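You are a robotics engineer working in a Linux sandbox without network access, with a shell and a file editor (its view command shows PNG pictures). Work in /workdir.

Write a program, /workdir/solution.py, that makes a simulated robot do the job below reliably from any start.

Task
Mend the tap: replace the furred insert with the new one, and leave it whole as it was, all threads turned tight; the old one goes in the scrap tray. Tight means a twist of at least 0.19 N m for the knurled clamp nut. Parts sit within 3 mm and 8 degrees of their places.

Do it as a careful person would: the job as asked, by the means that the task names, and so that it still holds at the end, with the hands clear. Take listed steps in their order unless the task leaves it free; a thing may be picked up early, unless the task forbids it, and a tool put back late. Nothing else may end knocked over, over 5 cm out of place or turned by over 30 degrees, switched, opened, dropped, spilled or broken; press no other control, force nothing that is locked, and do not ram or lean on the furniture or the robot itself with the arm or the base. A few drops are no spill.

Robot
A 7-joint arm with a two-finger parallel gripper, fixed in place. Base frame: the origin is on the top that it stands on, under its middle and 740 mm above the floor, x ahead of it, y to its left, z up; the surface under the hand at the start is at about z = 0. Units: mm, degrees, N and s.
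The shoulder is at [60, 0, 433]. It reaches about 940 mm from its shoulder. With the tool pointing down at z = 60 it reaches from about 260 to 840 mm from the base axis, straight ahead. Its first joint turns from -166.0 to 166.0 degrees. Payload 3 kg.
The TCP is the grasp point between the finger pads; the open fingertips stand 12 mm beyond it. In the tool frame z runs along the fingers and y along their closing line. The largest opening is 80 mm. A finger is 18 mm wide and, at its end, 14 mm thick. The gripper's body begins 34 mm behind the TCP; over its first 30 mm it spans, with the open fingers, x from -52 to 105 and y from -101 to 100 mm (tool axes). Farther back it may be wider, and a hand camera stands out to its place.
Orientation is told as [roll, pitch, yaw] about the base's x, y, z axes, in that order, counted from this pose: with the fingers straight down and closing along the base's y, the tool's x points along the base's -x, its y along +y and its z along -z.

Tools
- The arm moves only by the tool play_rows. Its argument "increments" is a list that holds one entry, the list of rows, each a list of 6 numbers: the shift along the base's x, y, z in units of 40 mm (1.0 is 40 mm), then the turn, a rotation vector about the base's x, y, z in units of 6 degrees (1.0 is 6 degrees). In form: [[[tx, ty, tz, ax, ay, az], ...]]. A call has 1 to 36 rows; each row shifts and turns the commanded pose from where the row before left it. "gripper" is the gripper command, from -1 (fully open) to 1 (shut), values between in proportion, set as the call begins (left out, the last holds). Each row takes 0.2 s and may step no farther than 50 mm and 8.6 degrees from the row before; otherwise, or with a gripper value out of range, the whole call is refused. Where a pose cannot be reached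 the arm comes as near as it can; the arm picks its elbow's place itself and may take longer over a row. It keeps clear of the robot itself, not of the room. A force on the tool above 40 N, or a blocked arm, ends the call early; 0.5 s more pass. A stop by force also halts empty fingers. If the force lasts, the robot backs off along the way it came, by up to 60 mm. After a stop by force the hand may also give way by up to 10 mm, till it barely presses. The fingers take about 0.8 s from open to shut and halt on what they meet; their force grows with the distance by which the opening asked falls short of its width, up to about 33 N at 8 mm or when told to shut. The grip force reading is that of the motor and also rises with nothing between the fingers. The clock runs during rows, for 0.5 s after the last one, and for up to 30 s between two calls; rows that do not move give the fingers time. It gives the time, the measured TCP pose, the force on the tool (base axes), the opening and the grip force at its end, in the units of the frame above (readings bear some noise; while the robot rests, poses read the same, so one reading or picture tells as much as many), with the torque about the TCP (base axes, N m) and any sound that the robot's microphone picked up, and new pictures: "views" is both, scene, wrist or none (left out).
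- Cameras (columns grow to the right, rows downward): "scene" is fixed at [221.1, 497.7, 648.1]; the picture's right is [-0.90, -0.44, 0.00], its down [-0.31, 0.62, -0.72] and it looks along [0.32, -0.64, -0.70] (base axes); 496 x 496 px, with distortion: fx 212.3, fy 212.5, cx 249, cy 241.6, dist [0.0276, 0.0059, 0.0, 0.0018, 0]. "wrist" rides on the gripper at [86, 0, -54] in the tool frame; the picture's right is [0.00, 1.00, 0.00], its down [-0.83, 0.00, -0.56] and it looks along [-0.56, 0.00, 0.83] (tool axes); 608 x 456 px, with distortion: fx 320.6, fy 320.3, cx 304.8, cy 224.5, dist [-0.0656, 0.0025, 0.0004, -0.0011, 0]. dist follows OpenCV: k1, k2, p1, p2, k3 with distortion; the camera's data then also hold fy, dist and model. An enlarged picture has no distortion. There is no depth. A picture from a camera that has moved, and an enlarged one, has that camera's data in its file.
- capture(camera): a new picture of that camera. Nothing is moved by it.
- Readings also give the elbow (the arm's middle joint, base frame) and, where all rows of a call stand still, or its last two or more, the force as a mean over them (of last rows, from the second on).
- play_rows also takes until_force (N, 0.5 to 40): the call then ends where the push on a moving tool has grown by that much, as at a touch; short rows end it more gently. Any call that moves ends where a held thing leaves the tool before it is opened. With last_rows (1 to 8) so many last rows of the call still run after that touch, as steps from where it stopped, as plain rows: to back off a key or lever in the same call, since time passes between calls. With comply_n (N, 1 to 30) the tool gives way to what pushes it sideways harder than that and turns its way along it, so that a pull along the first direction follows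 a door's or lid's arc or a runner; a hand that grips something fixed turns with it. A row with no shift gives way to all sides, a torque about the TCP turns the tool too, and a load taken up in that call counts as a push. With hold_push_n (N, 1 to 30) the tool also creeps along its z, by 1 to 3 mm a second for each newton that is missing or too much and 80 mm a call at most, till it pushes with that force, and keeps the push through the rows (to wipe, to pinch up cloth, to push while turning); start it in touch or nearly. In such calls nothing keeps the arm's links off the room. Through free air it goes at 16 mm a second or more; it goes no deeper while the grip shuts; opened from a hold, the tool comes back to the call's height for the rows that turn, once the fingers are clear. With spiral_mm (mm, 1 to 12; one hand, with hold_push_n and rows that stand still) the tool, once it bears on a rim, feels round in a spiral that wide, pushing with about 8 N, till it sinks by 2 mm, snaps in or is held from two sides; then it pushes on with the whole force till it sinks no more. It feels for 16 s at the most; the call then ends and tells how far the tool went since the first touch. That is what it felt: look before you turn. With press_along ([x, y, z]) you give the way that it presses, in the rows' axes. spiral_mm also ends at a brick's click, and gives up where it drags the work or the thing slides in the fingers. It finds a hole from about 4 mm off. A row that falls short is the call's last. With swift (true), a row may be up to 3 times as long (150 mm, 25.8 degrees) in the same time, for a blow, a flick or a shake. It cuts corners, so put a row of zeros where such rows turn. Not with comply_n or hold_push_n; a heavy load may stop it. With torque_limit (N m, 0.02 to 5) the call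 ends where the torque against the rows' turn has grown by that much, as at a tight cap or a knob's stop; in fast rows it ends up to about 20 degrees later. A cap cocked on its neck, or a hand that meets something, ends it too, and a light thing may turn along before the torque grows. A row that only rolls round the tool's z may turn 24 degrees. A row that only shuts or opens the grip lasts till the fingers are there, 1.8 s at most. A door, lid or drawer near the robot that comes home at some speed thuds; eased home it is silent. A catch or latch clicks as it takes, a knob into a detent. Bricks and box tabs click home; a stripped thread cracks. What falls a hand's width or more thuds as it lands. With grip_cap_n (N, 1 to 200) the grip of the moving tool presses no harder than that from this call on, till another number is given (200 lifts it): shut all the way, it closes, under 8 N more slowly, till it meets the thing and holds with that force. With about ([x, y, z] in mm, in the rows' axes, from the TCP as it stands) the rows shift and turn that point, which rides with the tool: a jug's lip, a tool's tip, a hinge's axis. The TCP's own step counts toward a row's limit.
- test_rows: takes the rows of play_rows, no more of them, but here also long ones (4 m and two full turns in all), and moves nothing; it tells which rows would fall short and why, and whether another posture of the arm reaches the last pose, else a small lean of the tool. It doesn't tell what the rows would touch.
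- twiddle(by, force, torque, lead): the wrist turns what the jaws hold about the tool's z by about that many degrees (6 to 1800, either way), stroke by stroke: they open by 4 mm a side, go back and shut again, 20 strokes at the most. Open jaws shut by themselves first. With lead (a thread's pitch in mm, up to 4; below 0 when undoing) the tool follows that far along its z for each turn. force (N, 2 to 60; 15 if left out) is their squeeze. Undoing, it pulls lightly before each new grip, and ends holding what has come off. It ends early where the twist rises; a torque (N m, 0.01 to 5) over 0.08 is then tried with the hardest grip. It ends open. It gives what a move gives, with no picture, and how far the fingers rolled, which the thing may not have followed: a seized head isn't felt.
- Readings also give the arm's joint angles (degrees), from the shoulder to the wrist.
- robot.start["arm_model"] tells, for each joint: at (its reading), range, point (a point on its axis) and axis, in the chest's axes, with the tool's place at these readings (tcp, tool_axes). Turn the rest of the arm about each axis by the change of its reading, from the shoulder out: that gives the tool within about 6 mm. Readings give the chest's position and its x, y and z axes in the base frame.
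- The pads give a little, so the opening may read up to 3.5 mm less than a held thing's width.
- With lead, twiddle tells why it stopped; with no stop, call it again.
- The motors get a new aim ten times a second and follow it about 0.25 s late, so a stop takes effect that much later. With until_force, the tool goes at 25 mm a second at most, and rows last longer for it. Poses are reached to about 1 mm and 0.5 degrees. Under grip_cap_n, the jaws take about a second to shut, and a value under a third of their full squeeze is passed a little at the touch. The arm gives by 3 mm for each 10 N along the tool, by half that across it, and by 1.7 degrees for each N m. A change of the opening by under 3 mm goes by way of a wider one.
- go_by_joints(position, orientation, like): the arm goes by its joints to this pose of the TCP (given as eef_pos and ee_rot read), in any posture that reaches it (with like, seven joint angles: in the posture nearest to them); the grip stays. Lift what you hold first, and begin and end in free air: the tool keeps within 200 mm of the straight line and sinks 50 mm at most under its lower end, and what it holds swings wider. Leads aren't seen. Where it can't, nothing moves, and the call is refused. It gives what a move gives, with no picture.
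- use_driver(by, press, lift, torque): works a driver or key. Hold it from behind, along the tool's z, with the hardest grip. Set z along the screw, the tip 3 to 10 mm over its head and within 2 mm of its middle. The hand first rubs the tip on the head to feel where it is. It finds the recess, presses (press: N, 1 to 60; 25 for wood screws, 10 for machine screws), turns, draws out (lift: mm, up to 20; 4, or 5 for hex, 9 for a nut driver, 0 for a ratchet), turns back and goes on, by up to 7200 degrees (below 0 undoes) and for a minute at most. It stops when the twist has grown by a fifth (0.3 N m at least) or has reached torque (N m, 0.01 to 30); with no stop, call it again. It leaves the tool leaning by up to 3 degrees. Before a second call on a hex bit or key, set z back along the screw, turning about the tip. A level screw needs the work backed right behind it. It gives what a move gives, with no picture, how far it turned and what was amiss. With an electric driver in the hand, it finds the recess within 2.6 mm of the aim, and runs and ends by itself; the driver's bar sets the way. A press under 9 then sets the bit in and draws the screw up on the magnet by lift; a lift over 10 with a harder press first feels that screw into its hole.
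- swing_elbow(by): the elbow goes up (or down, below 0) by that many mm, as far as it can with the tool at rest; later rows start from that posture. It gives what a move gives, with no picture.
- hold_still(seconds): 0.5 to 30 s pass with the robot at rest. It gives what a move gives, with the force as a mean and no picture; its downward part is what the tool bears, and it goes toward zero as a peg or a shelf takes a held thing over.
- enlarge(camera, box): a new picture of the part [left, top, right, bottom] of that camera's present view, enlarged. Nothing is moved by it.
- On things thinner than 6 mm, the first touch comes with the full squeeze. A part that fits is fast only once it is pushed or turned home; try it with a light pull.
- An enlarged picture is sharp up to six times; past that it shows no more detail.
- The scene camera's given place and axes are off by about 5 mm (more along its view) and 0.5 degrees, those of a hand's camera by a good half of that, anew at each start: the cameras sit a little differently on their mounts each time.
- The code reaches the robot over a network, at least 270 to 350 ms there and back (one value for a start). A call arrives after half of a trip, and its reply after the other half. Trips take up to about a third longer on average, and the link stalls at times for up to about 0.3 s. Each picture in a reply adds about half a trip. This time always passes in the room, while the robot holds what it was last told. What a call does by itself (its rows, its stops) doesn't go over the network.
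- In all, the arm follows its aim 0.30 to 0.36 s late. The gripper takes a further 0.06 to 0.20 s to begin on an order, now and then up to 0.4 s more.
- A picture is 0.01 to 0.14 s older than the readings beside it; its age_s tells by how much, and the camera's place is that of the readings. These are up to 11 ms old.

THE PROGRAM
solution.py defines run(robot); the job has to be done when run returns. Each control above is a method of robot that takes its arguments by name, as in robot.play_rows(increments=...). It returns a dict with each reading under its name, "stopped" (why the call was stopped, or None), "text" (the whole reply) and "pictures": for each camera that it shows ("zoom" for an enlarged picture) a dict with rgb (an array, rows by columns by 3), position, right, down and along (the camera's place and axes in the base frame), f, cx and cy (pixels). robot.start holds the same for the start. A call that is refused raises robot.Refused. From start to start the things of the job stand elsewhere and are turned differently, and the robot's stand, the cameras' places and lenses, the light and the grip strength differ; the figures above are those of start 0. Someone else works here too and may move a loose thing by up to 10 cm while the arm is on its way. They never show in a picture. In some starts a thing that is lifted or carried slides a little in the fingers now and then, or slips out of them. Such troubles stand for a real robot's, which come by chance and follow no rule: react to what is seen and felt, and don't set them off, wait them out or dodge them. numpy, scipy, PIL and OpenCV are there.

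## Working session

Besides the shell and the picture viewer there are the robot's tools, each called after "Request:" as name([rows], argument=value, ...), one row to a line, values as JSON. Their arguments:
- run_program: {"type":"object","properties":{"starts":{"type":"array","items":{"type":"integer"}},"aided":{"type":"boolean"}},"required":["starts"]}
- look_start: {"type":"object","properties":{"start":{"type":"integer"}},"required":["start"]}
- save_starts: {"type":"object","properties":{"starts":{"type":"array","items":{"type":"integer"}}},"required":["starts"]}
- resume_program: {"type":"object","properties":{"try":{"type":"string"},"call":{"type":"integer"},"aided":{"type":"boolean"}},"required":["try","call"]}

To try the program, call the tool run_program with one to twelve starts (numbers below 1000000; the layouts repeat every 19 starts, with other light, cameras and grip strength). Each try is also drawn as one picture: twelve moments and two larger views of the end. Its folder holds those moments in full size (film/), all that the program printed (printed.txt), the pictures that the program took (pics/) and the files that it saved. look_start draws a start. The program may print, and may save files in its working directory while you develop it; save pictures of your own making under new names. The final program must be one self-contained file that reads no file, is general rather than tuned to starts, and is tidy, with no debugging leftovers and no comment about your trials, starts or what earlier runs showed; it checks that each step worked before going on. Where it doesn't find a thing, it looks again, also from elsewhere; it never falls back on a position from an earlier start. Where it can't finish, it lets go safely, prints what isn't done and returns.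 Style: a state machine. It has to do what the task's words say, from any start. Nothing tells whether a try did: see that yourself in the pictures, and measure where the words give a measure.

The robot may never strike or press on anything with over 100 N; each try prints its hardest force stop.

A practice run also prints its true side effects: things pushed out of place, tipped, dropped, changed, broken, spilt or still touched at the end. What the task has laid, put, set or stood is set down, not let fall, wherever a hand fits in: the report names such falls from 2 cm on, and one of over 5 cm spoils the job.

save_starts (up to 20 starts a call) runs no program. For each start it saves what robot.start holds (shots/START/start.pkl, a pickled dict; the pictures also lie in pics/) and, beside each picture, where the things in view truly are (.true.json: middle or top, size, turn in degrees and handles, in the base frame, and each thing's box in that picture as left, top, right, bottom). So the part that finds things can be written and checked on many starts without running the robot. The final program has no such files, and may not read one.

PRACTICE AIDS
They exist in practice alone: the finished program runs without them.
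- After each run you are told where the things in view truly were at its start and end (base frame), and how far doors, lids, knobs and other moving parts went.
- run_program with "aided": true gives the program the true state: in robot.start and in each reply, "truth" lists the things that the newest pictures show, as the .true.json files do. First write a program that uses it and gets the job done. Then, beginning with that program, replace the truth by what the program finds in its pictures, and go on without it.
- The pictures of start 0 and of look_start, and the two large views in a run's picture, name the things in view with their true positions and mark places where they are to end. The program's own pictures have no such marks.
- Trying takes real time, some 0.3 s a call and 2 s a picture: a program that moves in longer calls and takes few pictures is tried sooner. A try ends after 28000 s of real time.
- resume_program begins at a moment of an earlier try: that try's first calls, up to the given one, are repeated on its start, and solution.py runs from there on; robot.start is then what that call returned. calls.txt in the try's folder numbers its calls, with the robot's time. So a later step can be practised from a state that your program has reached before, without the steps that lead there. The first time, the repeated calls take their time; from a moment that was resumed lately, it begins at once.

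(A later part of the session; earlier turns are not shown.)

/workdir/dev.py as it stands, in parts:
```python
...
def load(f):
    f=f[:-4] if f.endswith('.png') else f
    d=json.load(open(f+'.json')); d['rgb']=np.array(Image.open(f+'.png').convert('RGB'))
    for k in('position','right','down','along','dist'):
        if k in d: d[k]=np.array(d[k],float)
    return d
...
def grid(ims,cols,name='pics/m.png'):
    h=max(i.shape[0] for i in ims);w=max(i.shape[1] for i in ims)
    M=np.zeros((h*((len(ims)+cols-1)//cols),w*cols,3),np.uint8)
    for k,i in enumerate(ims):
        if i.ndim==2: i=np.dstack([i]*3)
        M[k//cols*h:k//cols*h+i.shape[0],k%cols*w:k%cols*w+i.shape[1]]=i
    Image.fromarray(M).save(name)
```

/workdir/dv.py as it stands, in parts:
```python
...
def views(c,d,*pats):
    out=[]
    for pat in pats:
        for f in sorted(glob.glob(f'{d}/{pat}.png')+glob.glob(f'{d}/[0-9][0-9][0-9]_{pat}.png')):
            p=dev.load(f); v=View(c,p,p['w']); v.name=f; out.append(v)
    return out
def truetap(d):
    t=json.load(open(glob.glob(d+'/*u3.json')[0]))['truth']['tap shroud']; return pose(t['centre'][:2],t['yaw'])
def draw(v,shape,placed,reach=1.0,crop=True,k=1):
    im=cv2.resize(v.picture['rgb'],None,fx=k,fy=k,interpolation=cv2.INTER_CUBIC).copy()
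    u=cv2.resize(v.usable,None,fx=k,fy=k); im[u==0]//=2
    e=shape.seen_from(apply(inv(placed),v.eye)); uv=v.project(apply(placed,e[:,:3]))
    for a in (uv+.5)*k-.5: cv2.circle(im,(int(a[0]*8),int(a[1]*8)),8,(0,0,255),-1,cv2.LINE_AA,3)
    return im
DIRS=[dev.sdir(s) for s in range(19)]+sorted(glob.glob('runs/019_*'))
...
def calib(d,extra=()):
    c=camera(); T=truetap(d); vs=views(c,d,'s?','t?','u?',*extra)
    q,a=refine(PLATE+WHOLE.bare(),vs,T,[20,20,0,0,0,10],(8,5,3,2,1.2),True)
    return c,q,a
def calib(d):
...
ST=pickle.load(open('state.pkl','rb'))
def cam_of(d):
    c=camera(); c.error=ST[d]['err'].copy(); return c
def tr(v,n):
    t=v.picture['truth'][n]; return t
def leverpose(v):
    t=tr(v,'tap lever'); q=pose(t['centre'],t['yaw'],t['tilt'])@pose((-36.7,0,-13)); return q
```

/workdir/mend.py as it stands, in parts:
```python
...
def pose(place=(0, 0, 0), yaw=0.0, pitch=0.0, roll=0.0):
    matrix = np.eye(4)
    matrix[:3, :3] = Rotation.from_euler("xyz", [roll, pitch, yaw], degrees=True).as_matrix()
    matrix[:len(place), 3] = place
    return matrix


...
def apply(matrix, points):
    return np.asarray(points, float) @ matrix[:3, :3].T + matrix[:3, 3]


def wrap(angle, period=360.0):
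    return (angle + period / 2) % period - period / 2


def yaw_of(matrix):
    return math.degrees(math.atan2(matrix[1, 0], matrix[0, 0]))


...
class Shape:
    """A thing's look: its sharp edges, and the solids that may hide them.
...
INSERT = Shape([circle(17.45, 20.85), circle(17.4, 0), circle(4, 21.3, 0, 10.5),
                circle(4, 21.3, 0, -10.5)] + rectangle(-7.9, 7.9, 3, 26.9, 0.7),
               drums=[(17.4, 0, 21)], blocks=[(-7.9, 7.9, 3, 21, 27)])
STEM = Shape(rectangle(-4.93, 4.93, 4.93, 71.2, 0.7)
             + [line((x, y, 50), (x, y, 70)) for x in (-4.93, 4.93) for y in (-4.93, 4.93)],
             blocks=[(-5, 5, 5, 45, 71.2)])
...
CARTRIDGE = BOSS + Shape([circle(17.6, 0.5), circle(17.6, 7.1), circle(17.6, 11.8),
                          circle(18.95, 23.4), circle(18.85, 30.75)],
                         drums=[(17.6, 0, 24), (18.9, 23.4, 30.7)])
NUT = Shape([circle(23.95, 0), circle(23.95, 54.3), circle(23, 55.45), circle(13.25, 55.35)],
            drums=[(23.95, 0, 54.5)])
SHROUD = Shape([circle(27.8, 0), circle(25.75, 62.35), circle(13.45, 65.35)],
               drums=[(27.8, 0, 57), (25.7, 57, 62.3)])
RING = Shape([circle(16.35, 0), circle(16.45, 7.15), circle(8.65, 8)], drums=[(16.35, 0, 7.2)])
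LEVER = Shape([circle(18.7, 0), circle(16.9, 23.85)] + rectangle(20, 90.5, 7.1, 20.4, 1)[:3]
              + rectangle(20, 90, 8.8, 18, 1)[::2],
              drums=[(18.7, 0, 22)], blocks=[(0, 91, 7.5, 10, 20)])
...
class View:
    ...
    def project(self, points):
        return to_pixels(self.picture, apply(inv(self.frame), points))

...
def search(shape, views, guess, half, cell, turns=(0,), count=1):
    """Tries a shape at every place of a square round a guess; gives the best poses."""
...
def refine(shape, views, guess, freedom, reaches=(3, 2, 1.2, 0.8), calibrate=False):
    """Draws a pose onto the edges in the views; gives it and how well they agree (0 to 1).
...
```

View /workdir/pics/m.png

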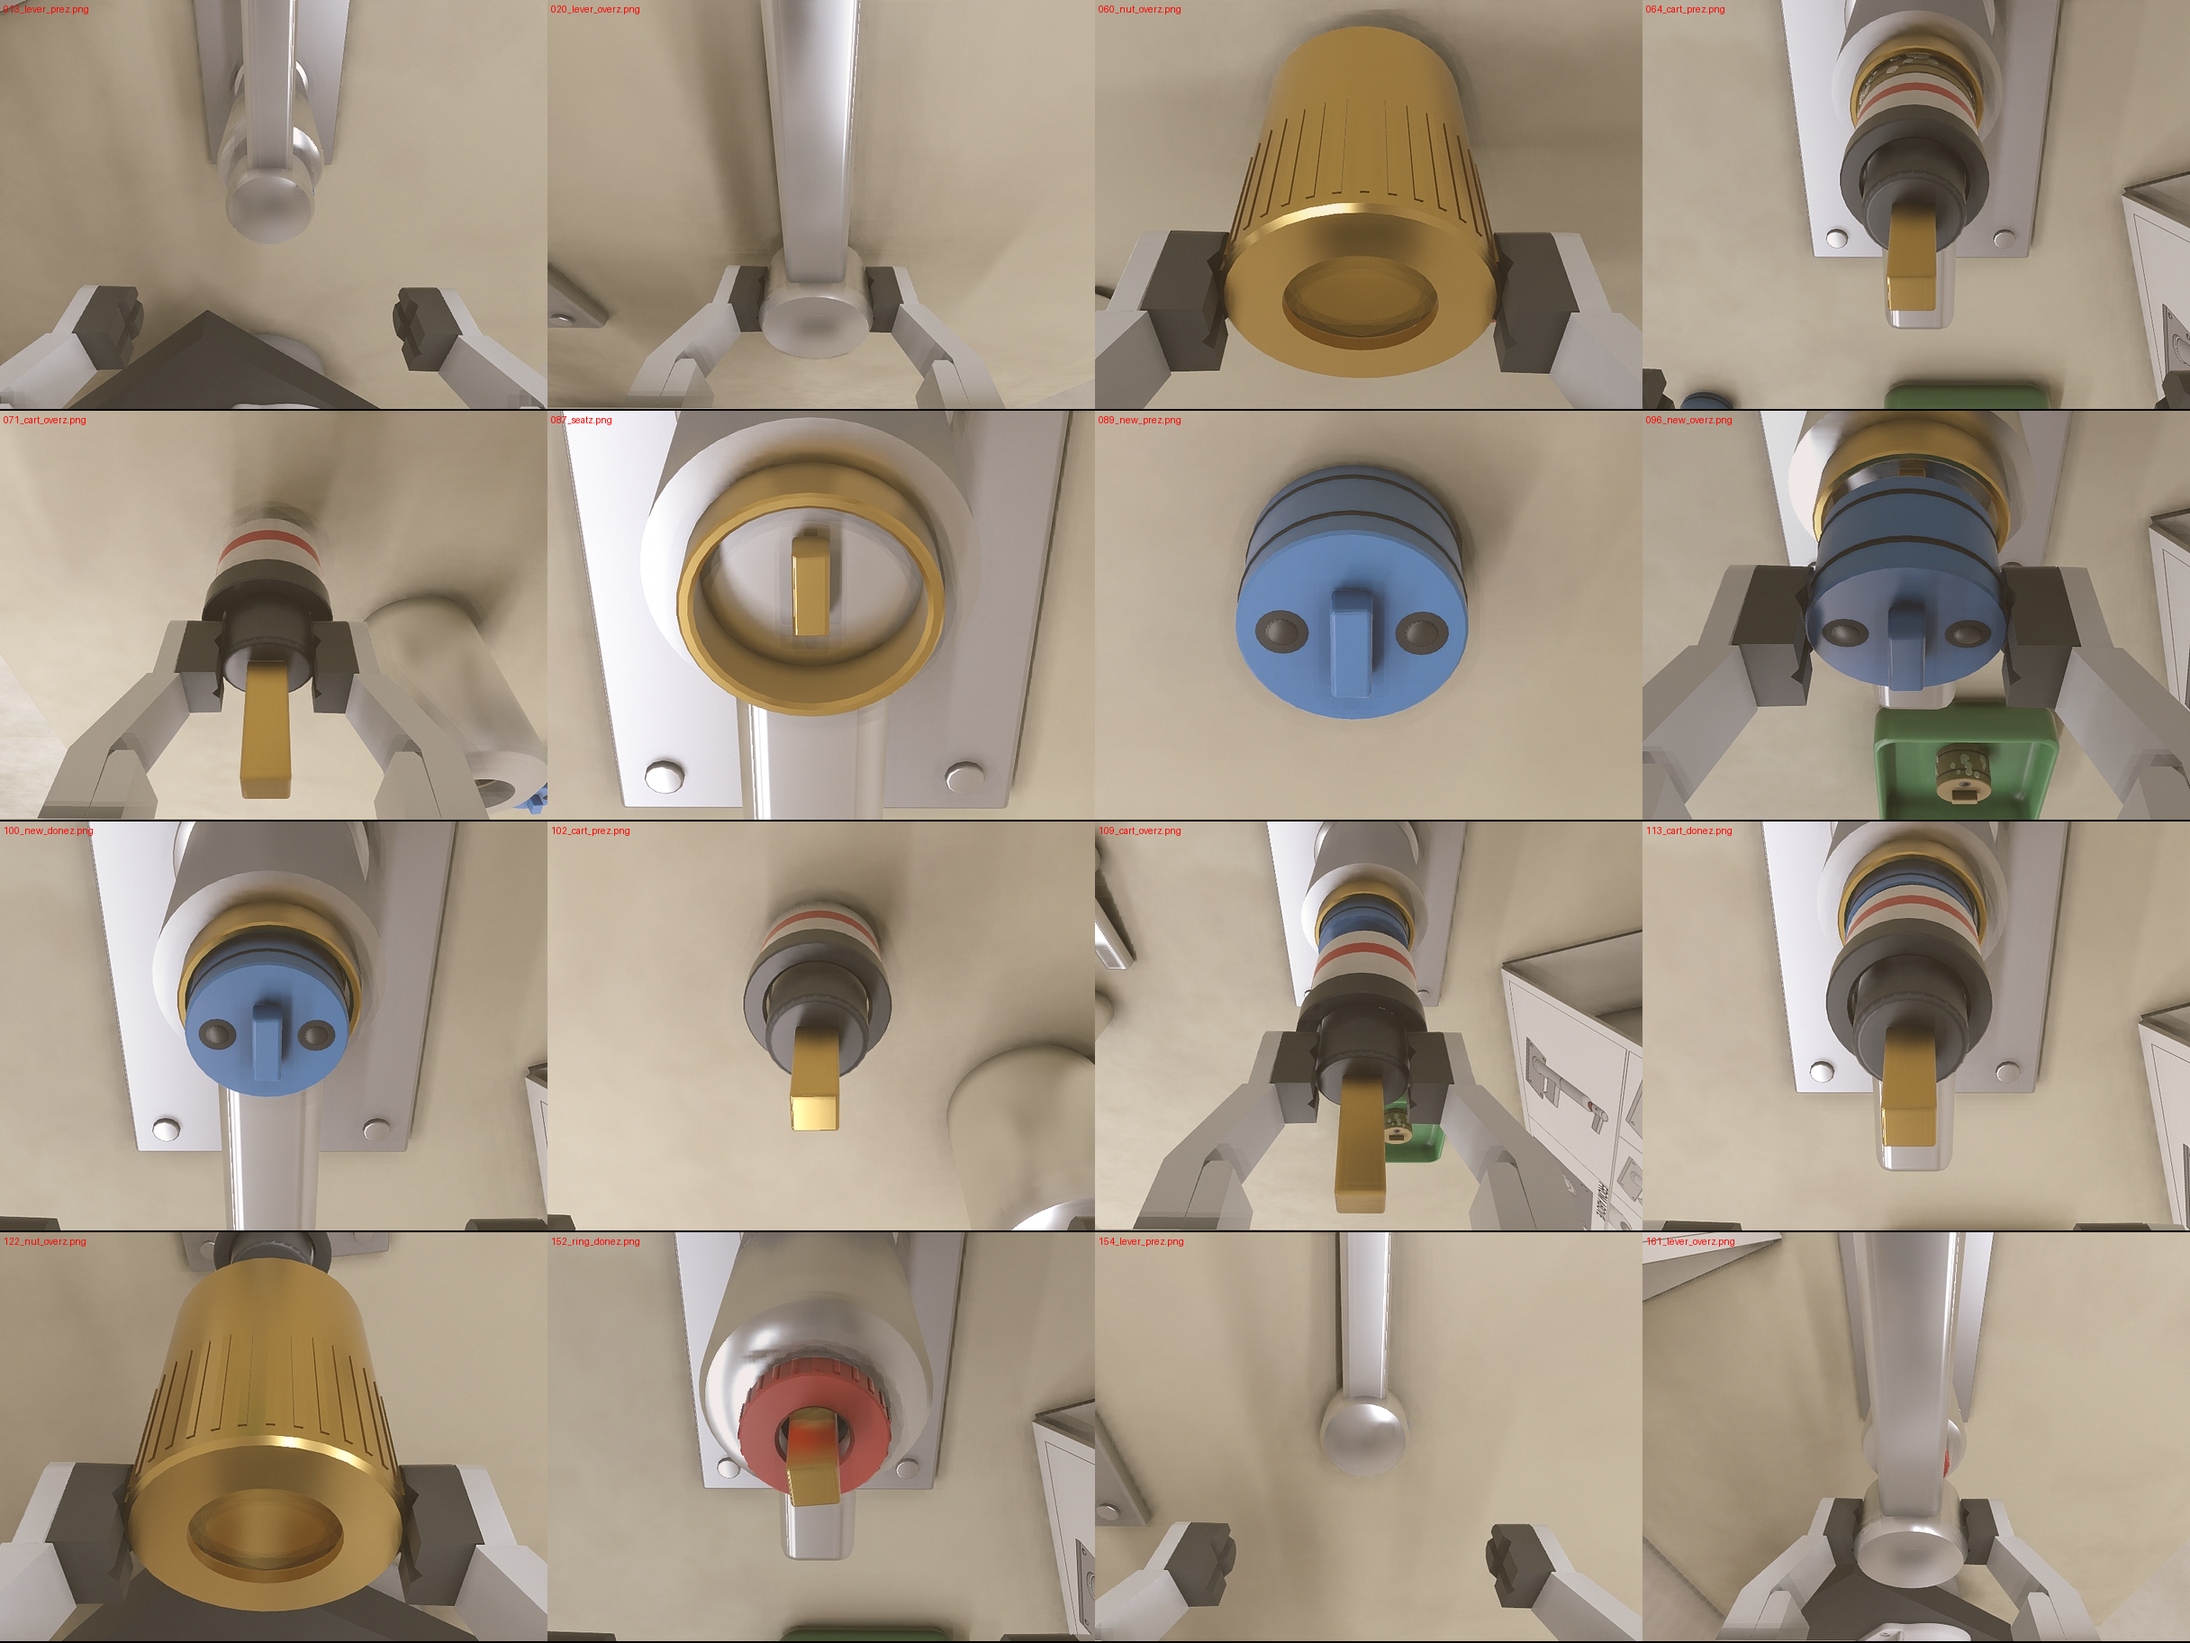

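```bash
cd /workdir; cat > /tmp/t1.py <<'E'
import sys; sys.path.insert(0,'/workdir')
from dv import *
P={'lever':('tap lever',LEVER,26,360),'ring':('heat stop ring',RING,8,0),'shroud':('tap shroud',SHROUD,66,0),'nut':('knurled clamp nut',NUT,56,0),'cart':('tap cartridge',CARTRIDGE,72,90),'old':('furred insert',INSERT,28,180),'new':('new insert',INSERT,28,180)}
def truepose(v,n):
    name,sh,h,per=P[n]; t=tr(v,name)
    if n=='lever': return leverpose(v)
    return pose(np.array(t['centre'])-[0,0,h/2],t['yaw'])
rng=np.random.default_rng(0)
CAL={}
for d in DIRS[19:]:
    c,q,a=calib(d); CAL[d]=c
    T=truetap(d); print(d,q[:2,3]-T[:2,3],wrap(yaw_of(q)-yaw_of(T)).__round__(2),c.ring[:2,3]-T[:2,3],np.round(a,2),c.error, ST[d]['err'] if d in ST else '')
for n in P:
  for kind in ('parkedz','overz'):
    R=[]
    for d in DIRS[19:]:
        if d.endswith('27'): continue
        for v in views(CAL[d],d,n+'_'+kind)+(views(CAL[d],d,'new_prez') if n=='new' and kind=='parkedz' else []):
            name,sh,h,per=P[n]; T=truepose(v,n)
            if kind=='parkedz':
                g=pose(T[:3,3]+np.r_[rng.uniform(-8,8,2),0],yaw_of(T)+(rng.uniform(-15,15) if per else 0),7 if n=='lever' else 0); g[2,3]={'lever':2.5,'old':4}.get(n,0)
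                cs=search(sh,[v],g,14,1,np.arange(-24,25,3) if per else (0,),2)
                fr=[2,2,0,0,0,5 if per else 0]
            else:
                g=pose(T[:3,3]+np.r_[rng.uniform(-2,2,2),rng.uniform(-1,1)],yaw_of(T)+(rng.uniform(-15,15) if per else 0),tr(v,name)['tilt'] if n=='lever' else 0)
                cs=search(sh,[v],g,4,.5,np.arange(-24,25,3) if per else (0,),1)
                fr=[2,2,1.5,0,2 if n=='lever' else 0,5 if per else 0]
            q,a=max((refine(sh,[v],x,fr,(2,1.2,.8,.6)) for x in cs),key=lambda r:r[1])
            e=v.tool[:3,:3].T@(q[:3,3]-T[:3,3]); R.append([*e,wrap(yaw_of(q)-yaw_of(T),per) if per else 0,a])
    R=np.array(R); print(n,kind,len(R),'mean',R.mean(0),'sd',R.std(0),'max',np.abs(R[:,:4]).max(0),'amin',R[:,4].min().round(2))
E
time python3 /tmp/t1.py
```

```text
runs/019_start20 [0.28 0.74] -0.15 [0.04 0.15] [0.75 0.91] [ 1.5  -2.75  2.    0.21 -0.02 -0.05] [ 1.37 -2.63  2.42  0.27  0.02 -0.08]
runs/019_start21 [0.05 0.2 ] -0.11 [0.41 0.  ] [0.8  0.92] [ 0.13 -0.73 -4.34 -0.05 -0.25  0.11] [-0.49 -0.62 -4.    0.   -0.01 -0.29]
runs/019_start22 [0.9  0.11] -0.04 [-0.17 -0.18] [0.79 0.91] [ 1.25  2.65  1.57 -0.15  0.04 -0.25] [ 1.39  2.71  1.51 -0.13 -0.01 -0.18]
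runs/019_start23 [-0.14  0.11] -0.23 [0.07 0.24] [0.79 0.91] [ 1.08 -0.05  1.41  0.17 -0.36  0.31] [ 0.41 -0.04  1.68  0.19 -0.1  -0.08]
runs/019_start24 [-0.2  -0.16] 0.0 [-0.51 -0.26] [0.75 0.86] [ 0.66  1.34  3.57 -0.11  0.17  0.01] [ 0.88  1.26  3.75 -0.12  0.1   0.09]
runs/019_start25 [0.46 0.43] -0.08 [0.22 0.33] [0.81 0.93] [ 1.09  2.67 -4.36 -0.07 -0.02  0.07] [ 0.89  2.72 -4.31 -0.05  0.04 -0.04]
runs/019_start26 [ 0.08 -0.41] -0.13 [ 0.18 -0.15] [0.79 0.92] [-0.47  0.87 -0.88  0.05  0.14  0.45] [ 0.06  1.12 -0.28  0.15 -0.03  0.59]
runs/019_start27 [-0.67  0.24] -0.09 [-0.46  0.32] [0.79 0.92] [-0.2  -2.31 -2.04  0.05  0.17 -0.05] 
runs/019_start28 [ 0.61 -0.74] 0.03 [ 0.03 -0.99] [0.77 0.91] [ 1.23  2.24  2.74 -0.11 -0.23  0.18] [ 0.8   2.16  2.52 -0.13 -0.06 -0.07]
runs/019_start29 [0.09 0.53] -0.2 [-0.06  0.33] [0.77 0.87] [ 0.07 -0.03 -0.11 -0.07 -0.04  0.32] [-0.23  0.22  0.08  0.    0.11  0.01]
runs/019_start30 [-1.12  0.9 ] -0.02 [-1.04  0.28] [0.75 0.88] [-0.16  1.63 -3.92 -0.06  0.03 -0.25] [ 0.28  1.68 -3.45 -0.03 -0.11 -0.11]
runs/019_start31 [-0.39 -0.34] -0.19 [-0.16 -0.36] [0.75 0.93] [-1.54 -2.06 -1.74 -0.25  0.03 -0.22] [-0.95 -1.99 -1.68 -0.22 -0.18  0.04]
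lever parkedz 11 mean [ 0.84 -0.24  0.07  0.82  0.74] sd [0.26 0.49 0.03 0.5  0.04] max [1.23 1.22 0.12 1.32] amin 0.67
lever overz 16 mean [ 0.91 -0.21 -0.08  0.16  0.74] sd [0.91 0.38 0.38 0.62 0.04] max [2.74 0.88 0.89 1.3 ] amin 0.65
ring parkedz 11 mean [0.13 0.03 0.   0.   0.92] sd [0.37 0.4  0.   0.   0.02] max [0.62 0.66 0.   0.  ] amin 0.9
ring overz 16 mean [ 0.26 -0.13  0.04  0.    0.83] sd [0.4  0.4  0.31 0.   0.06] max [1.02 0.89 0.56 0.  ] amin 0.75
shroud parkedz 11 mean [-0.27  0.06 -0.    0.    0.96] sd [0.44 0.4  0.   0.   0.01] max [1.14 0.92 0.   0.  ] amin 0.94
shroud overz 16 mean [ 0.18 -0.02 -0.18  0.    0.94] sd [0.47 0.31 0.24 0.   0.02] max [1.13 0.82 0.62 0.  ] amin 0.91
nut parkedz 10 mean [-0.14 -0.19  0.    0.    0.95] sd [0.45 0.39 0.   0.   0.02] max [0.87 1.05 0.   0.  ] amin 0.91
nut overz 15 mean [-0.15 -0.14 -0.03  0.    0.86] sd [0.5  0.38 0.37 0.   0.06] max [1.   1.   0.67 0.  ] amin 0.68
cart parkedz 8 mean [-0.34  0.03 -0.    0.2   0.9 ] sd [0.31 0.35 0.   2.48 0.03] max [0.8  0.77 0.   4.25] amin 0.86
cart overz 13 mean [-0.33 -0.16  0.2  -0.76  0.89] sd [0.25 0.4  0.3  4.27 0.04] max [0.7  1.21 0.6  8.49] amin 0.85
old parkedz 8 mean [-0.15  0.07 -0.    0.02  0.99] sd [0.43 0.31 0.   0.28 0.01] max [0.79 0.72 0.   0.53] amin 0.98
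old overz 8 mean [ 0.1  -0.17 -0.06 -0.14  0.94] sd [0.37 0.29 0.39 0.48 0.06] max [0.78 0.5  0.66 0.85] amin 0.85
new parkedz 7 mean [-0.33  0.07 -0.    0.1   0.98] sd [0.59 0.48 0.01 0.28 0.03] max [1.11 0.98 0.01 0.45] amin 0.93
new overz 5 mean [-0.56 -0.31 -0.27  0.2   0.92] sd [0.45 0.41 0.18 0.17 0.05] max [1.04 1.   0.56 0.4 ] amin 0.83
real	1m18.685s
user	1m14.324s
sys	0m6.110s
```

```bash
cd /workdir; cat > /tmp/t2.py <<'E'
import sys; sys.path.insert(0,'/workdir')
from dv import *
ims=[]
for d in DIRS[19:]:
    if d.endswith('27'): continue
    for v in views(cam_of(d),d,'cart_overz','cart_parkedz'):
        t=tr(v,'tap cartridge'); T=pose(np.array(t['centre'])-[0,0,36],t['yaw'])
        q,a=refine(CARTRIDGE,[v],T,[2,2,1,0,0,0],(2,1.2,.8,.6))
        c=v.project(apply(q,[0,0,60])); k=3
        im=draw(v,STEM,q,k=k); raw=cv2.resize(v.picture['rgb'],None,fx=k,fy=k,interpolation=cv2.INTER_CUBIC)
        M=np.float32([[1,0,130-c[0]*k],[0,1,260-c[1]*k]])
        im=cv2.warpAffine(im,M,(260,520)); cv2.putText(im,'%s %.0f'%(d[-2:],wrap(t['yaw']-v.picture['rot'][2],90)),(4,14),0,.5,(255,0,0)); ims.append(im)
grid(ims[:21],7)
E
python3 /tmp/t2.py
```

```text
(no output)
```

View /workdir/pics/m.png

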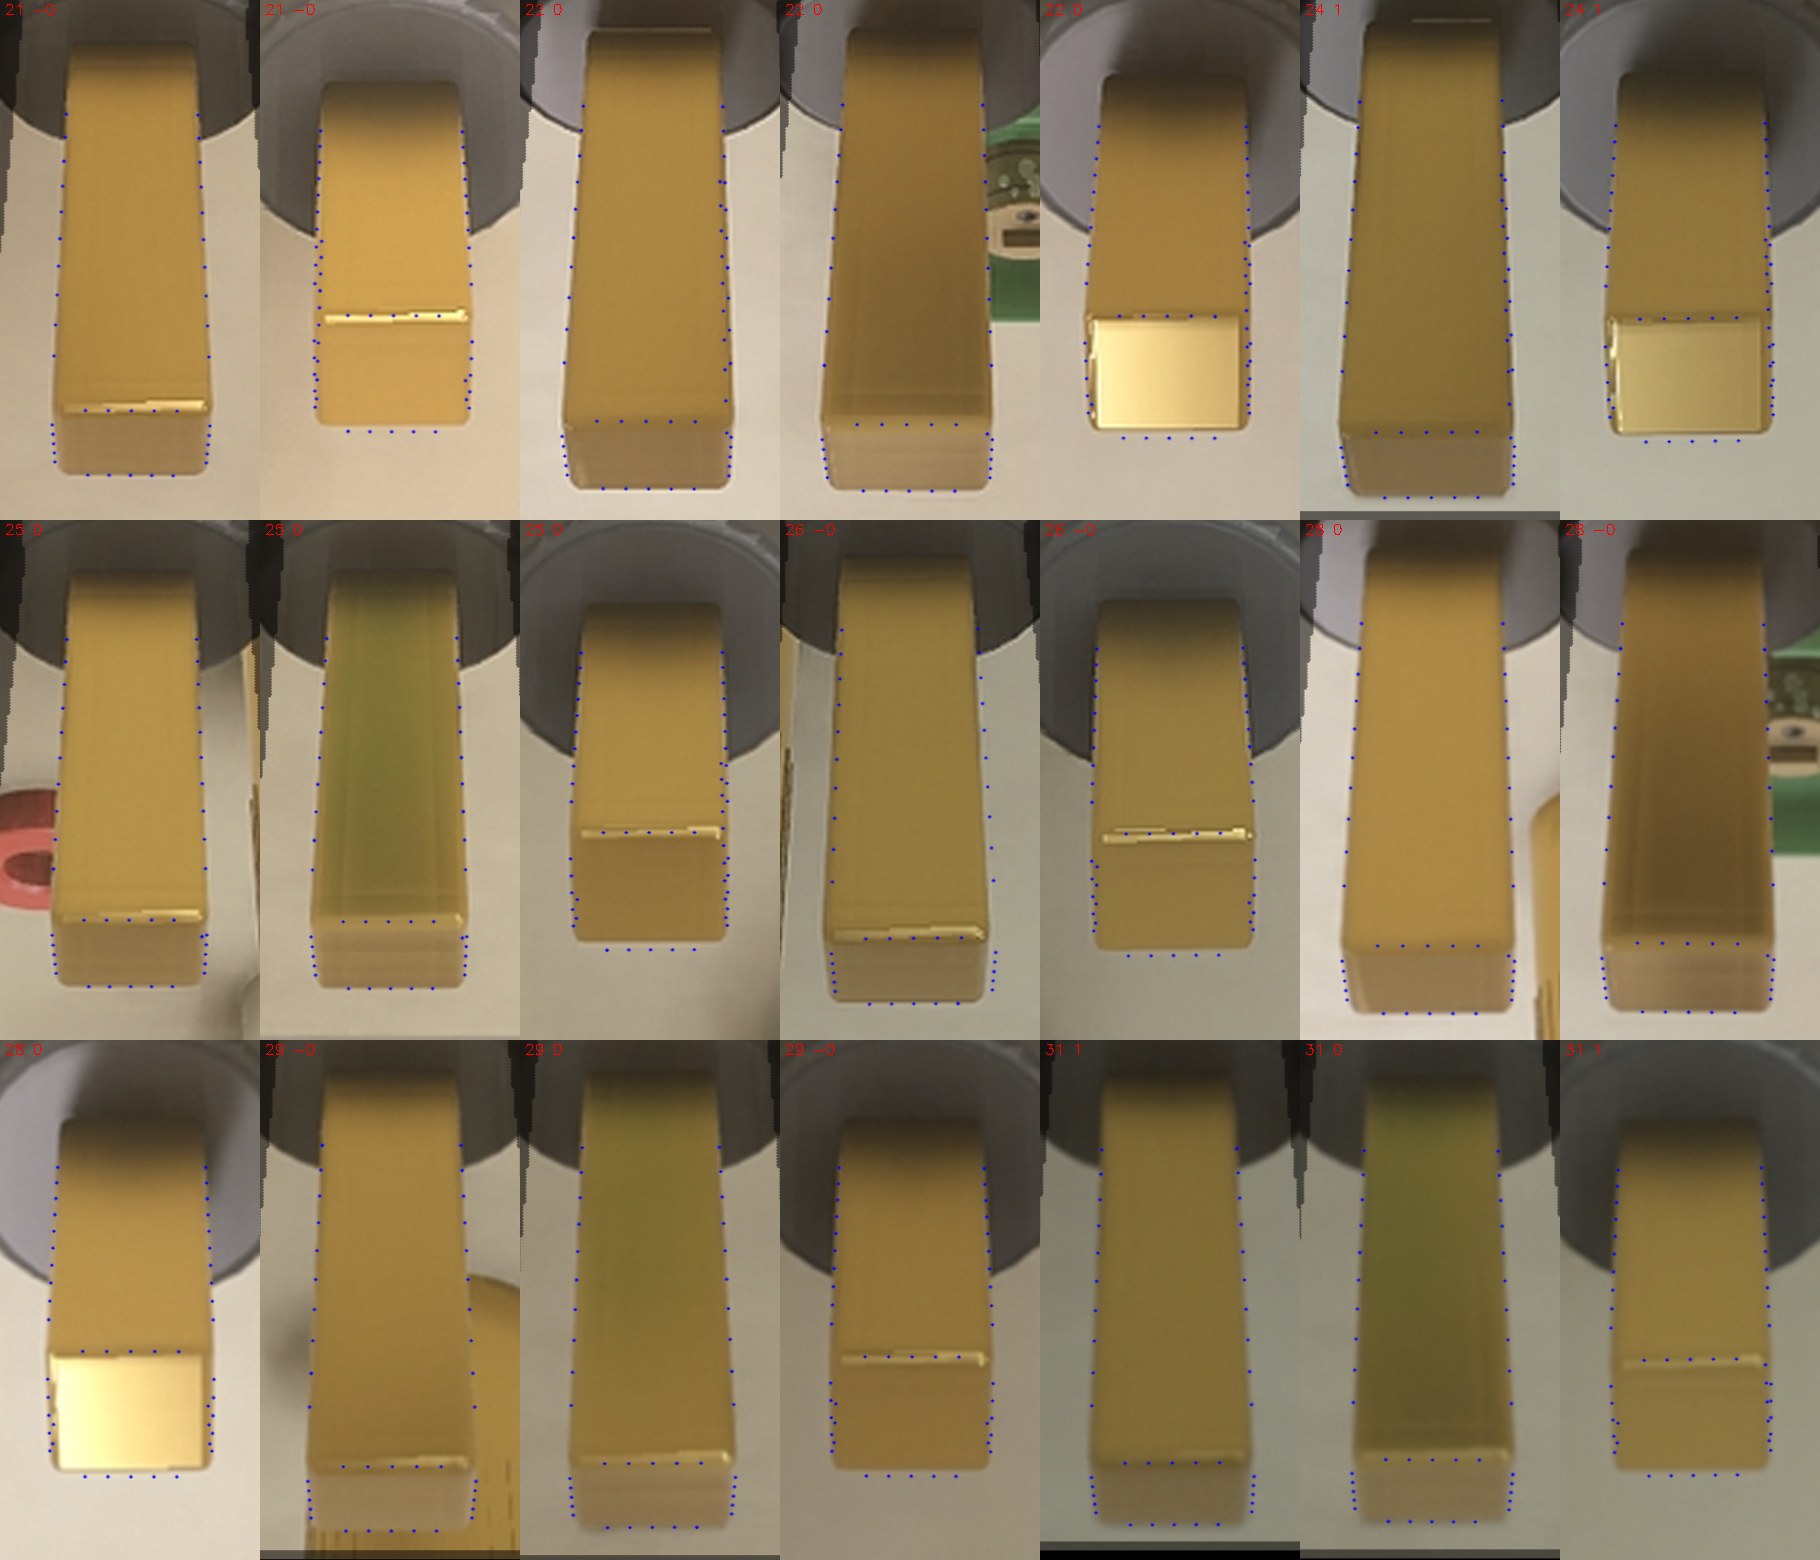

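```bash
cd /workdir; cat > /tmp/t3.py <<'E'
import sys; sys.path.insert(0,'/workdir')
from dv import *
def dense(a,b,n):
    a,b=np.array(a,float),np.array(b,float); s=np.linspace(0,1,n)[:,None]; return np.hstack([a+s*(b-a),0*s+(b-a)/norm(b-a)])
def stem(h,z,l,vert,n=16):
    e=[dense((-l,s*h,z),(l,s*h,z),n) for s in(-1,1)]+[dense((s*h,-l,z),(s*h,l,z),n) for s in(-1,1)]
    if vert: e+=[dense((x*vert,y*vert,50),(x*vert,y*vert,69),8) for x in(-1,1) for y in(-1,1)]
    return Shape(e,blocks=[(-5,5,5,45,z)])
rng=np.random.default_rng(0)
data=[]
for d in DIRS[19:]:
    if d.endswith('27'): continue
    for kind in('cart_overz','cart_parkedz','cart_donez','cart_heldz','ring_prez','ring_donez','rz?'):
      for v in views(cam_of(d),d,kind):
        t=tr(v,'tap cartridge') if 'tap cartridge' in v.picture['truth'] else None
        if kind[:2] in('rz','ri'):
            T=truetap(d)@pose((0,0,110)); sh=STEM
            if t and kind=='ring_donez': T=pose(T[:3,3],t['yaw'])
        else: T=pose(np.array(t['centre'])-[0,0,36],t['yaw']); sh=CARTRIDGE
        q,a=refine(sh,[v],T,[2,2,.5,0,0,0],(2,1.2,.8,.6))
        data.append((kind,v,q))
for name,S in dict(a=stem(4.8,71.3,3.5,0),b=stem(4.8,71.3,3.5,4.9),c=stem(4.7,71.5,3.8,4.85)).items():
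    out={}
    for kind,v,q in data:
        g=q@pose(np.r_[rng.uniform(-.5,.5,2),0],rng.uniform(-12,12))
        res=[refine(S,[v],g@pose(yaw=y),[1,1,.5,0,0,20],(1,.6,.4,.3)) for y in(-14,0,14)]
        r,a=max(res,key=lambda r:r[1])
        out.setdefault(kind,[]).append((wrap(yaw_of(r)-yaw_of(q),90),a))
    for k,R in out.items():
        R=np.array(R); print(name,k,len(R),'mean %.2f sd %.2f max %.1f amin %.2f'%(R[:,0].mean(),R[:,0].std(),abs(R[:,0]).max(),R[:,1].min()))
E
time python3 /tmp/t3.py
```

```text
a ring_prez 16 mean -5.83 sd 9.10 max 25.0 amin 0.00
a rz? 44 mean -0.18 sd 2.36 max 9.0 amin 0.80
a cart_overz 13 mean 0.05 sd 0.77 max 1.9 amin 0.28
a cart_parkedz 8 mean 2.37 sd 4.75 max 10.7 amin 0.83
a cart_heldz 15 mean -0.16 sd 0.68 max 1.6 amin 0.77
a cart_donez 5 mean -0.27 sd 0.92 max 1.6 amin 0.84
a ring_donez 5 mean -0.40 sd 3.30 max 7.0 amin 0.84
b ring_prez 16 mean -6.19 sd 9.64 max 25.0 amin 0.00
b rz? 44 mean -0.32 sd 1.48 max 5.2 amin 0.78
b cart_overz 13 mean -0.00 sd 1.35 max 3.5 amin 0.51
b cart_parkedz 8 mean -0.17 sd 2.00 max 4.9 amin 0.80
b cart_heldz 15 mean 0.13 sd 2.01 max 4.1 amin 0.89
b cart_donez 5 mean 0.15 sd 0.65 max 1.0 amin 0.86
b ring_donez 5 mean 1.20 sd 1.86 max 4.5 amin 0.82
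c ring_prez 16 mean -3.99 sd 7.10 max 22.1 amin 0.00
c rz? 44 mean 0.32 sd 1.82 max 7.1 amin 0.76
c cart_overz 13 mean 0.50 sd 1.64 max 3.8 amin 0.44
c cart_parkedz 8 mean -0.96 sd 1.68 max 4.0 amin 0.83
c cart_heldz 15 mean 0.51 sd 1.70 max 3.6 amin 0.90
c cart_donez 5 mean 0.57 sd 0.44 max 1.3 amin 0.71
c ring_donez 5 mean -0.24 sd 2.25 max 3.9 amin 0.65
real	0m28.071s
user	0m26.500s
sys	0m1.923s
```

```bash
cd /workdir; for s in 22 25 28 29 31; do python3 - <<E
import json,glob
d='runs/019_start$s'
T=json.load(open(glob.glob(d+'/*u3.json')[0]))['truth']['tap shroud']
print(d,T['centre'],T['yaw'])
for k in ('cart_pre','new_done','cart_done','nut_done','shroud_done','ring_done','lever_done'):
    t=json.load(open(sorted(glob.glob(d+'/*_'+k+'.json'))[0]))['truth']
    print('  ',k,[(n[-6:],[round(t[n]['centre'][i]-T['centre'][i]) for i in (0,1)],t[n]['centre'][2],round((t[n]['yaw']-T['yaw']+180)%360-180),t[n]['tilt']) for n in ('new insert','tap cartridge','pressure ring','knurled clamp nut','tap shroud','heat stop ring','tap lever') if n in t and t[n]['centre'][2]>80])
E
done; grep -h "spiral\|insert t" runs/019_start{22,25,28,29,31}/log.txt | cut -c1-100 | sed 's/ r \[.*//' | awk '{printf "%s %s %s %s | ", $2,$6,$7,$8} END{print ""}'
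```

```text
runs/019_start22 [355.0, 324.0, 121.0] 45.0
   cart_pre [('tridge', [0, 0], 146.0, 0, 0), ('e ring', [0, 0], 138.0, 0, 0)]
   new_done [('insert', [0, 0], 102.0, -1, 0)]
   cart_done [('insert', [1, 0], 102.0, 0, 0), ('tridge', [0, 1], 146.0, 0, 0), ('e ring', [1, 0], 138.0, 0, 0)]
   nut_done [('insert', [1, 0], 102.0, 0, 0), ('tridge', [0, 1], 146.0, 0, 0), ('e ring', [1, 0], 138.0, 0, 0), ('mp nut', [0, 0], 117.0, 127, 0)]
   shroud_done [('insert', [1, 0], 102.0, 0, 0), ('tridge', [0, 1], 146.0, 0, 0), ('e ring', [1, 0], 138.0, 0, 0), ('mp nut', [0, 0], 117.0, 127, 0), ('shroud', [0, 0], 121.0, 0, 0)]
   ring_done [('insert', [0, 0], 102.0, 3, 0), ('tridge', [1, 0], 146.0, 6, 0), ('e ring', [1, 0], 138.0, 0, 0), ('mp nut', [0, 0], 117.0, 127, 0), ('shroud', [0, 0], 121.0, -1, 0), ('p ring', [1, 1], 160.0, -1, 0)]
   lever_done [('insert', [0, 0], 102.0, 2, 0), ('tridge', [1, 0], 146.0, 6, 0), ('e ring', [1, 0], 138.0, 0, 0), ('mp nut', [0, 0], 117.0, 127, 0), ('shroud', [0, 0], 121.0, -1, 0), ('p ring', [1, 0], 160.0, -2, 3), (' lever', [25, 27], 176.0, 1, 3)]
runs/019_start25 [454.0, -423.0, 121.0] 135.0
   cart_pre [('tridge', [0, 0], 146.0, 0, 0), ('e ring', [0, 0], 138.0, 0, 0)]
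   new_done [('insert', [0, 0], 102.0, -179, 0)]
   cart_done [('insert', [0, 0], 102.0, -180, 0), ('tridge', [0, -1], 146.0, 0, 0), ('e ring', [0, -1], 138.0, 0, 0)]
   nut_done [('insert', [0, 0], 102.0, -180, 0), ('tridge', [0, 0], 146.0, -1, 0), ('e ring', [0, -1], 138.0, -1, 0), ('mp nut', [0, 0], 117.0, 123, 0)]
   shroud_done [('insert', [0, 0], 102.0, -180, 0), ('tridge', [0, 0], 146.0, -1, 0), ('e ring', [0, -1], 138.0, -1, 0), ('mp nut', [0, 0], 117.0, 123, 0), ('shroud', [0, -1], 121.0, 0, 0)]
   ring_done [('insert', [0, 0], 102.0, -180, 0), ('tridge', [0, 0], 146.0, -1, 0), ('e ring', [0, -1], 138.0, -1, 0), ('mp nut', [0, 0], 117.0, 123, 0), ('shroud', [0, -1], 121.0, 0, 0), ('p ring', [0, 0], 160.0, 0, 0)]
   lever_done [('insert', [0, 0], 102.0, -180, 0), ('tridge', [0, 0], 146.0, -1, 0), ('e ring', [0, -1], 138.0, -1, 0), ('mp nut', [0, 0], 117.0, 123, 0), ('shroud', [0, -1], 121.0, 0, 0), ('p ring', [0, 0], 161.0, -1, 3), (' lever', [-26, 26], 175.0, -1, 3)]
runs/019_start28 [284.0, 395.0, 121.0] 45.0
   cart_pre [('tridge', [-1, 0], 146.0, 0, 0), ('e ring', [-1, -1], 138.0, 0, 0)]
   new_done [('insert', [0, 0], 102.0, 0, 0)]
   cart_done [('insert', [0, -1], 102.0, 0, 0), ('tridge', [0, -1], 146.0, 0, 0), ('e ring', [0, -1], 138.0, 0, 0)]
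   nut_done [('insert', [0, 0], 102.0, 0, 0), ('tridge', [0, 0], 146.0, 0, 0), ('e ring', [0, 0], 138.0, 0, 0), ('mp nut', [0, 0], 117.0, 124, 0)]
   shroud_done [('insert', [0, 0], 102.0, 0, 0), ('tridge', [0, 0], 146.0, 0, 0), ('e ring', [0, 0], 138.0, 0, 0), ('mp nut', [0, 0], 117.0, 124, 0), ('shroud', [0, -1], 121.0, 0, 0)]
   ring_done [('insert', [0, 0], 102.0, 0, 0), ('tridge', [0, 0], 146.0, 0, 0), ('e ring', [0, 0], 138.0, 0, 0), ('mp nut', [0, 0], 117.0, 124, 0), ('shroud', [0, -1], 121.0, 0, 0), ('p ring', [1, 0], 160.0, -1, 0)]
   lever_done [('insert', [0, 0], 102.0, 0, 0), ('tridge', [0, 0], 146.0, 0, 0), ('e ring', [0, 0], 138.0, 0, 0), ('mp nut', [0, 0], 117.0, 124, 0), ('shroud', [0, 0], 121.0, -1, 0), ('p ring', [0, 0], 161.0, 0, 3), (' lever', [26, 26], 175.0, 1, 3)]
runs/019_start29 [635.0, 171.0, 121.0] -135.0
   cart_pre [('tridge', [0, 0], 146.0, 0, 0), ('e ring', [0, 0], 138.0, 0, 0)]
   new_done [('insert', [1, 0], 102.0, 0, 0)]
   cart_done [('insert', [0, 0], 102.0, 0, 0), ('tridge', [0, 0], 146.0, 0, 0), ('e ring', [0, 0], 138.0, 0, 0)]
   nut_done [('insert', [0, 0], 102.0, 0, 0), ('tridge', [0, 0], 146.0, 0, 0), ('e ring', [-1, 0], 138.0, 0, 0), ('mp nut', [0, 0], 117.0, 127, 0)]
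   shroud_done [('insert', [0, 0], 102.0, 0, 0), ('tridge', [0, 0], 146.0, 0, 0), ('e ring', [-1, 0], 138.0, 0, 0), ('mp nut', [0, 0], 117.0, 127, 0), ('shroud', [1, 0], 121.0, 0, 0)]
   ring_done [('insert', [0, 0], 102.0, 0, 0), ('tridge', [0, 0], 146.0, 0, 0), ('e ring', [0, 0], 138.0, 0, 0), ('mp nut', [0, 0], 117.0, 127, 0), ('shroud', [1, 0], 121.0, 0, 0), ('p ring', [1, -1], 160.0, 0, 0)]
   lever_done [('insert', [0, 0], 102.0, 0, 0), ('tridge', [0, 0], 146.0, 0, 0), ('e ring', [0, 0], 138.0, 0, 0), ('mp nut', [0, 0], 117.0, 127, 0), ('shroud', [0, 0], 121.0, 0, 0), ('p ring', [0, 0], 161.0, 0, 3), (' lever', [-26, -26], 175.0, 0, 3)]
runs/019_start31 [419.0, -458.0, 121.0] 135.0
   cart_pre [('tridge', [0, 0], 146.0, 1, 0), ('e ring', [0, 1], 138.0, 1, 0)]
   new_done [('insert', [0, 0], 102.0, -180, 0)]
   cart_done [('insert', [0, 0], 102.0, -180, 0), ('tridge', [0, 0], 146.0, 0, 0), ('e ring', [0, 0], 138.0, -1, 0)]
   nut_done [('insert', [0, 0], 102.0, -180, 0), ('tridge', [0, 0], 146.0, 0, 0), ('e ring', [0, 0], 138.0, -1, 0), ('mp nut', [0, 0], 117.0, 125, 0)]
   shroud_done [('insert', [0, 0], 102.0, -180, 0), ('tridge', [0, 0], 146.0, 0, 0), ('e ring', [0, 0], 138.0, -1, 0), ('mp nut', [0, 0], 117.0, 125, 0), ('shroud', [0, 0], 121.0, 0, 0)]
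   ring_done [('insert', [0, 0], 102.0, -180, 0), ('tridge', [0, 0], 146.0, 0, 0), ('e ring', [0, 0], 138.0, -1, 0), ('mp nut', [0, 0], 117.0, 125, 0), ('shroud', [0, 0], 121.0, 0, 0), ('p ring', [1, 0], 160.0, 18, 0)]
   lever_done [('insert', [0, 0], 102.0, -180, 0), ('tridge', [0, 0], 146.0, 0, 0), ('e ring', [0, 0], 138.0, -1, 0), ('mp nut', [0, 0], 117.0, 125, 0), ('shroud', [0, 0], 121.0, 0, 0), ('p ring', [0, 0], 161.0, 17, 3), (' lever', [-27, 26], 175.0, 0, 3)]
insert [356.6, 323.1, 123.5] | spiral [355.3, 323.6, 112.5] | insert [355.3, 323.6, 112.5] | insert [356.0, 324.9, 155.8] | insert [355.1, 323.9, 150.9] | insert [355.4, 324.1, 152.1] | insert [356.6, 323.3, 191.8] | spiral [356.3, 325.2, 168.8] | insert [356.4, 325.1, 168.8] | insert [355.4, 323.5, 194.6] | spiral [355.7, 324.2, 178.0] | insert [355.7, 324.2, 178.0] | insert [454.1, -422.6, 112.5] | insert [454.1, -423.9, 156.7] | insert [454.0, -422.5, 151.4] | insert [454.1, -423.9, 150.8] | insert [454.8, -423.1, 168.3] | insert [454.9, -423.4, 178.4] | insert [283.7, 395.5, 122.7] | spiral [283.7, 394.8, 112.1] | insert [283.8, 394.9, 112.1] | insert [284.6, 395.4, 157.1] | insert [283.4, 396.2, 155.5] | spiral [284.4, 394.7, 150.2] | insert [284.4, 394.7, 150.2] | insert [284.5, 394.3, 151.2] | insert [284.8, 394.6, 168.6] | insert [282.7, 393.4, 192.6] | spiral [280.5, 394.0, 189.3] | insert [280.7, 394.2, 189.2] | insert [635.8, 170.8, 112.4] | insert [635.1, 171.2, 156.5] | insert [635.2, 171.0, 149.9] | insert [636.1, 170.9, 151.0] | insert [635.9, 170.2, 168.4] | insert [636.1, 172.1, 178.6] | insert [418.9, -457.9, 112.1] | insert [418.8, -457.9, 157.1] | insert [418.7, -457.9, 150.4] | insert [419.1, -457.8, 150.9] | insert [419.6, -457.9, 169.7] | insert [419.2, -458.4, 178.3] | 
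```

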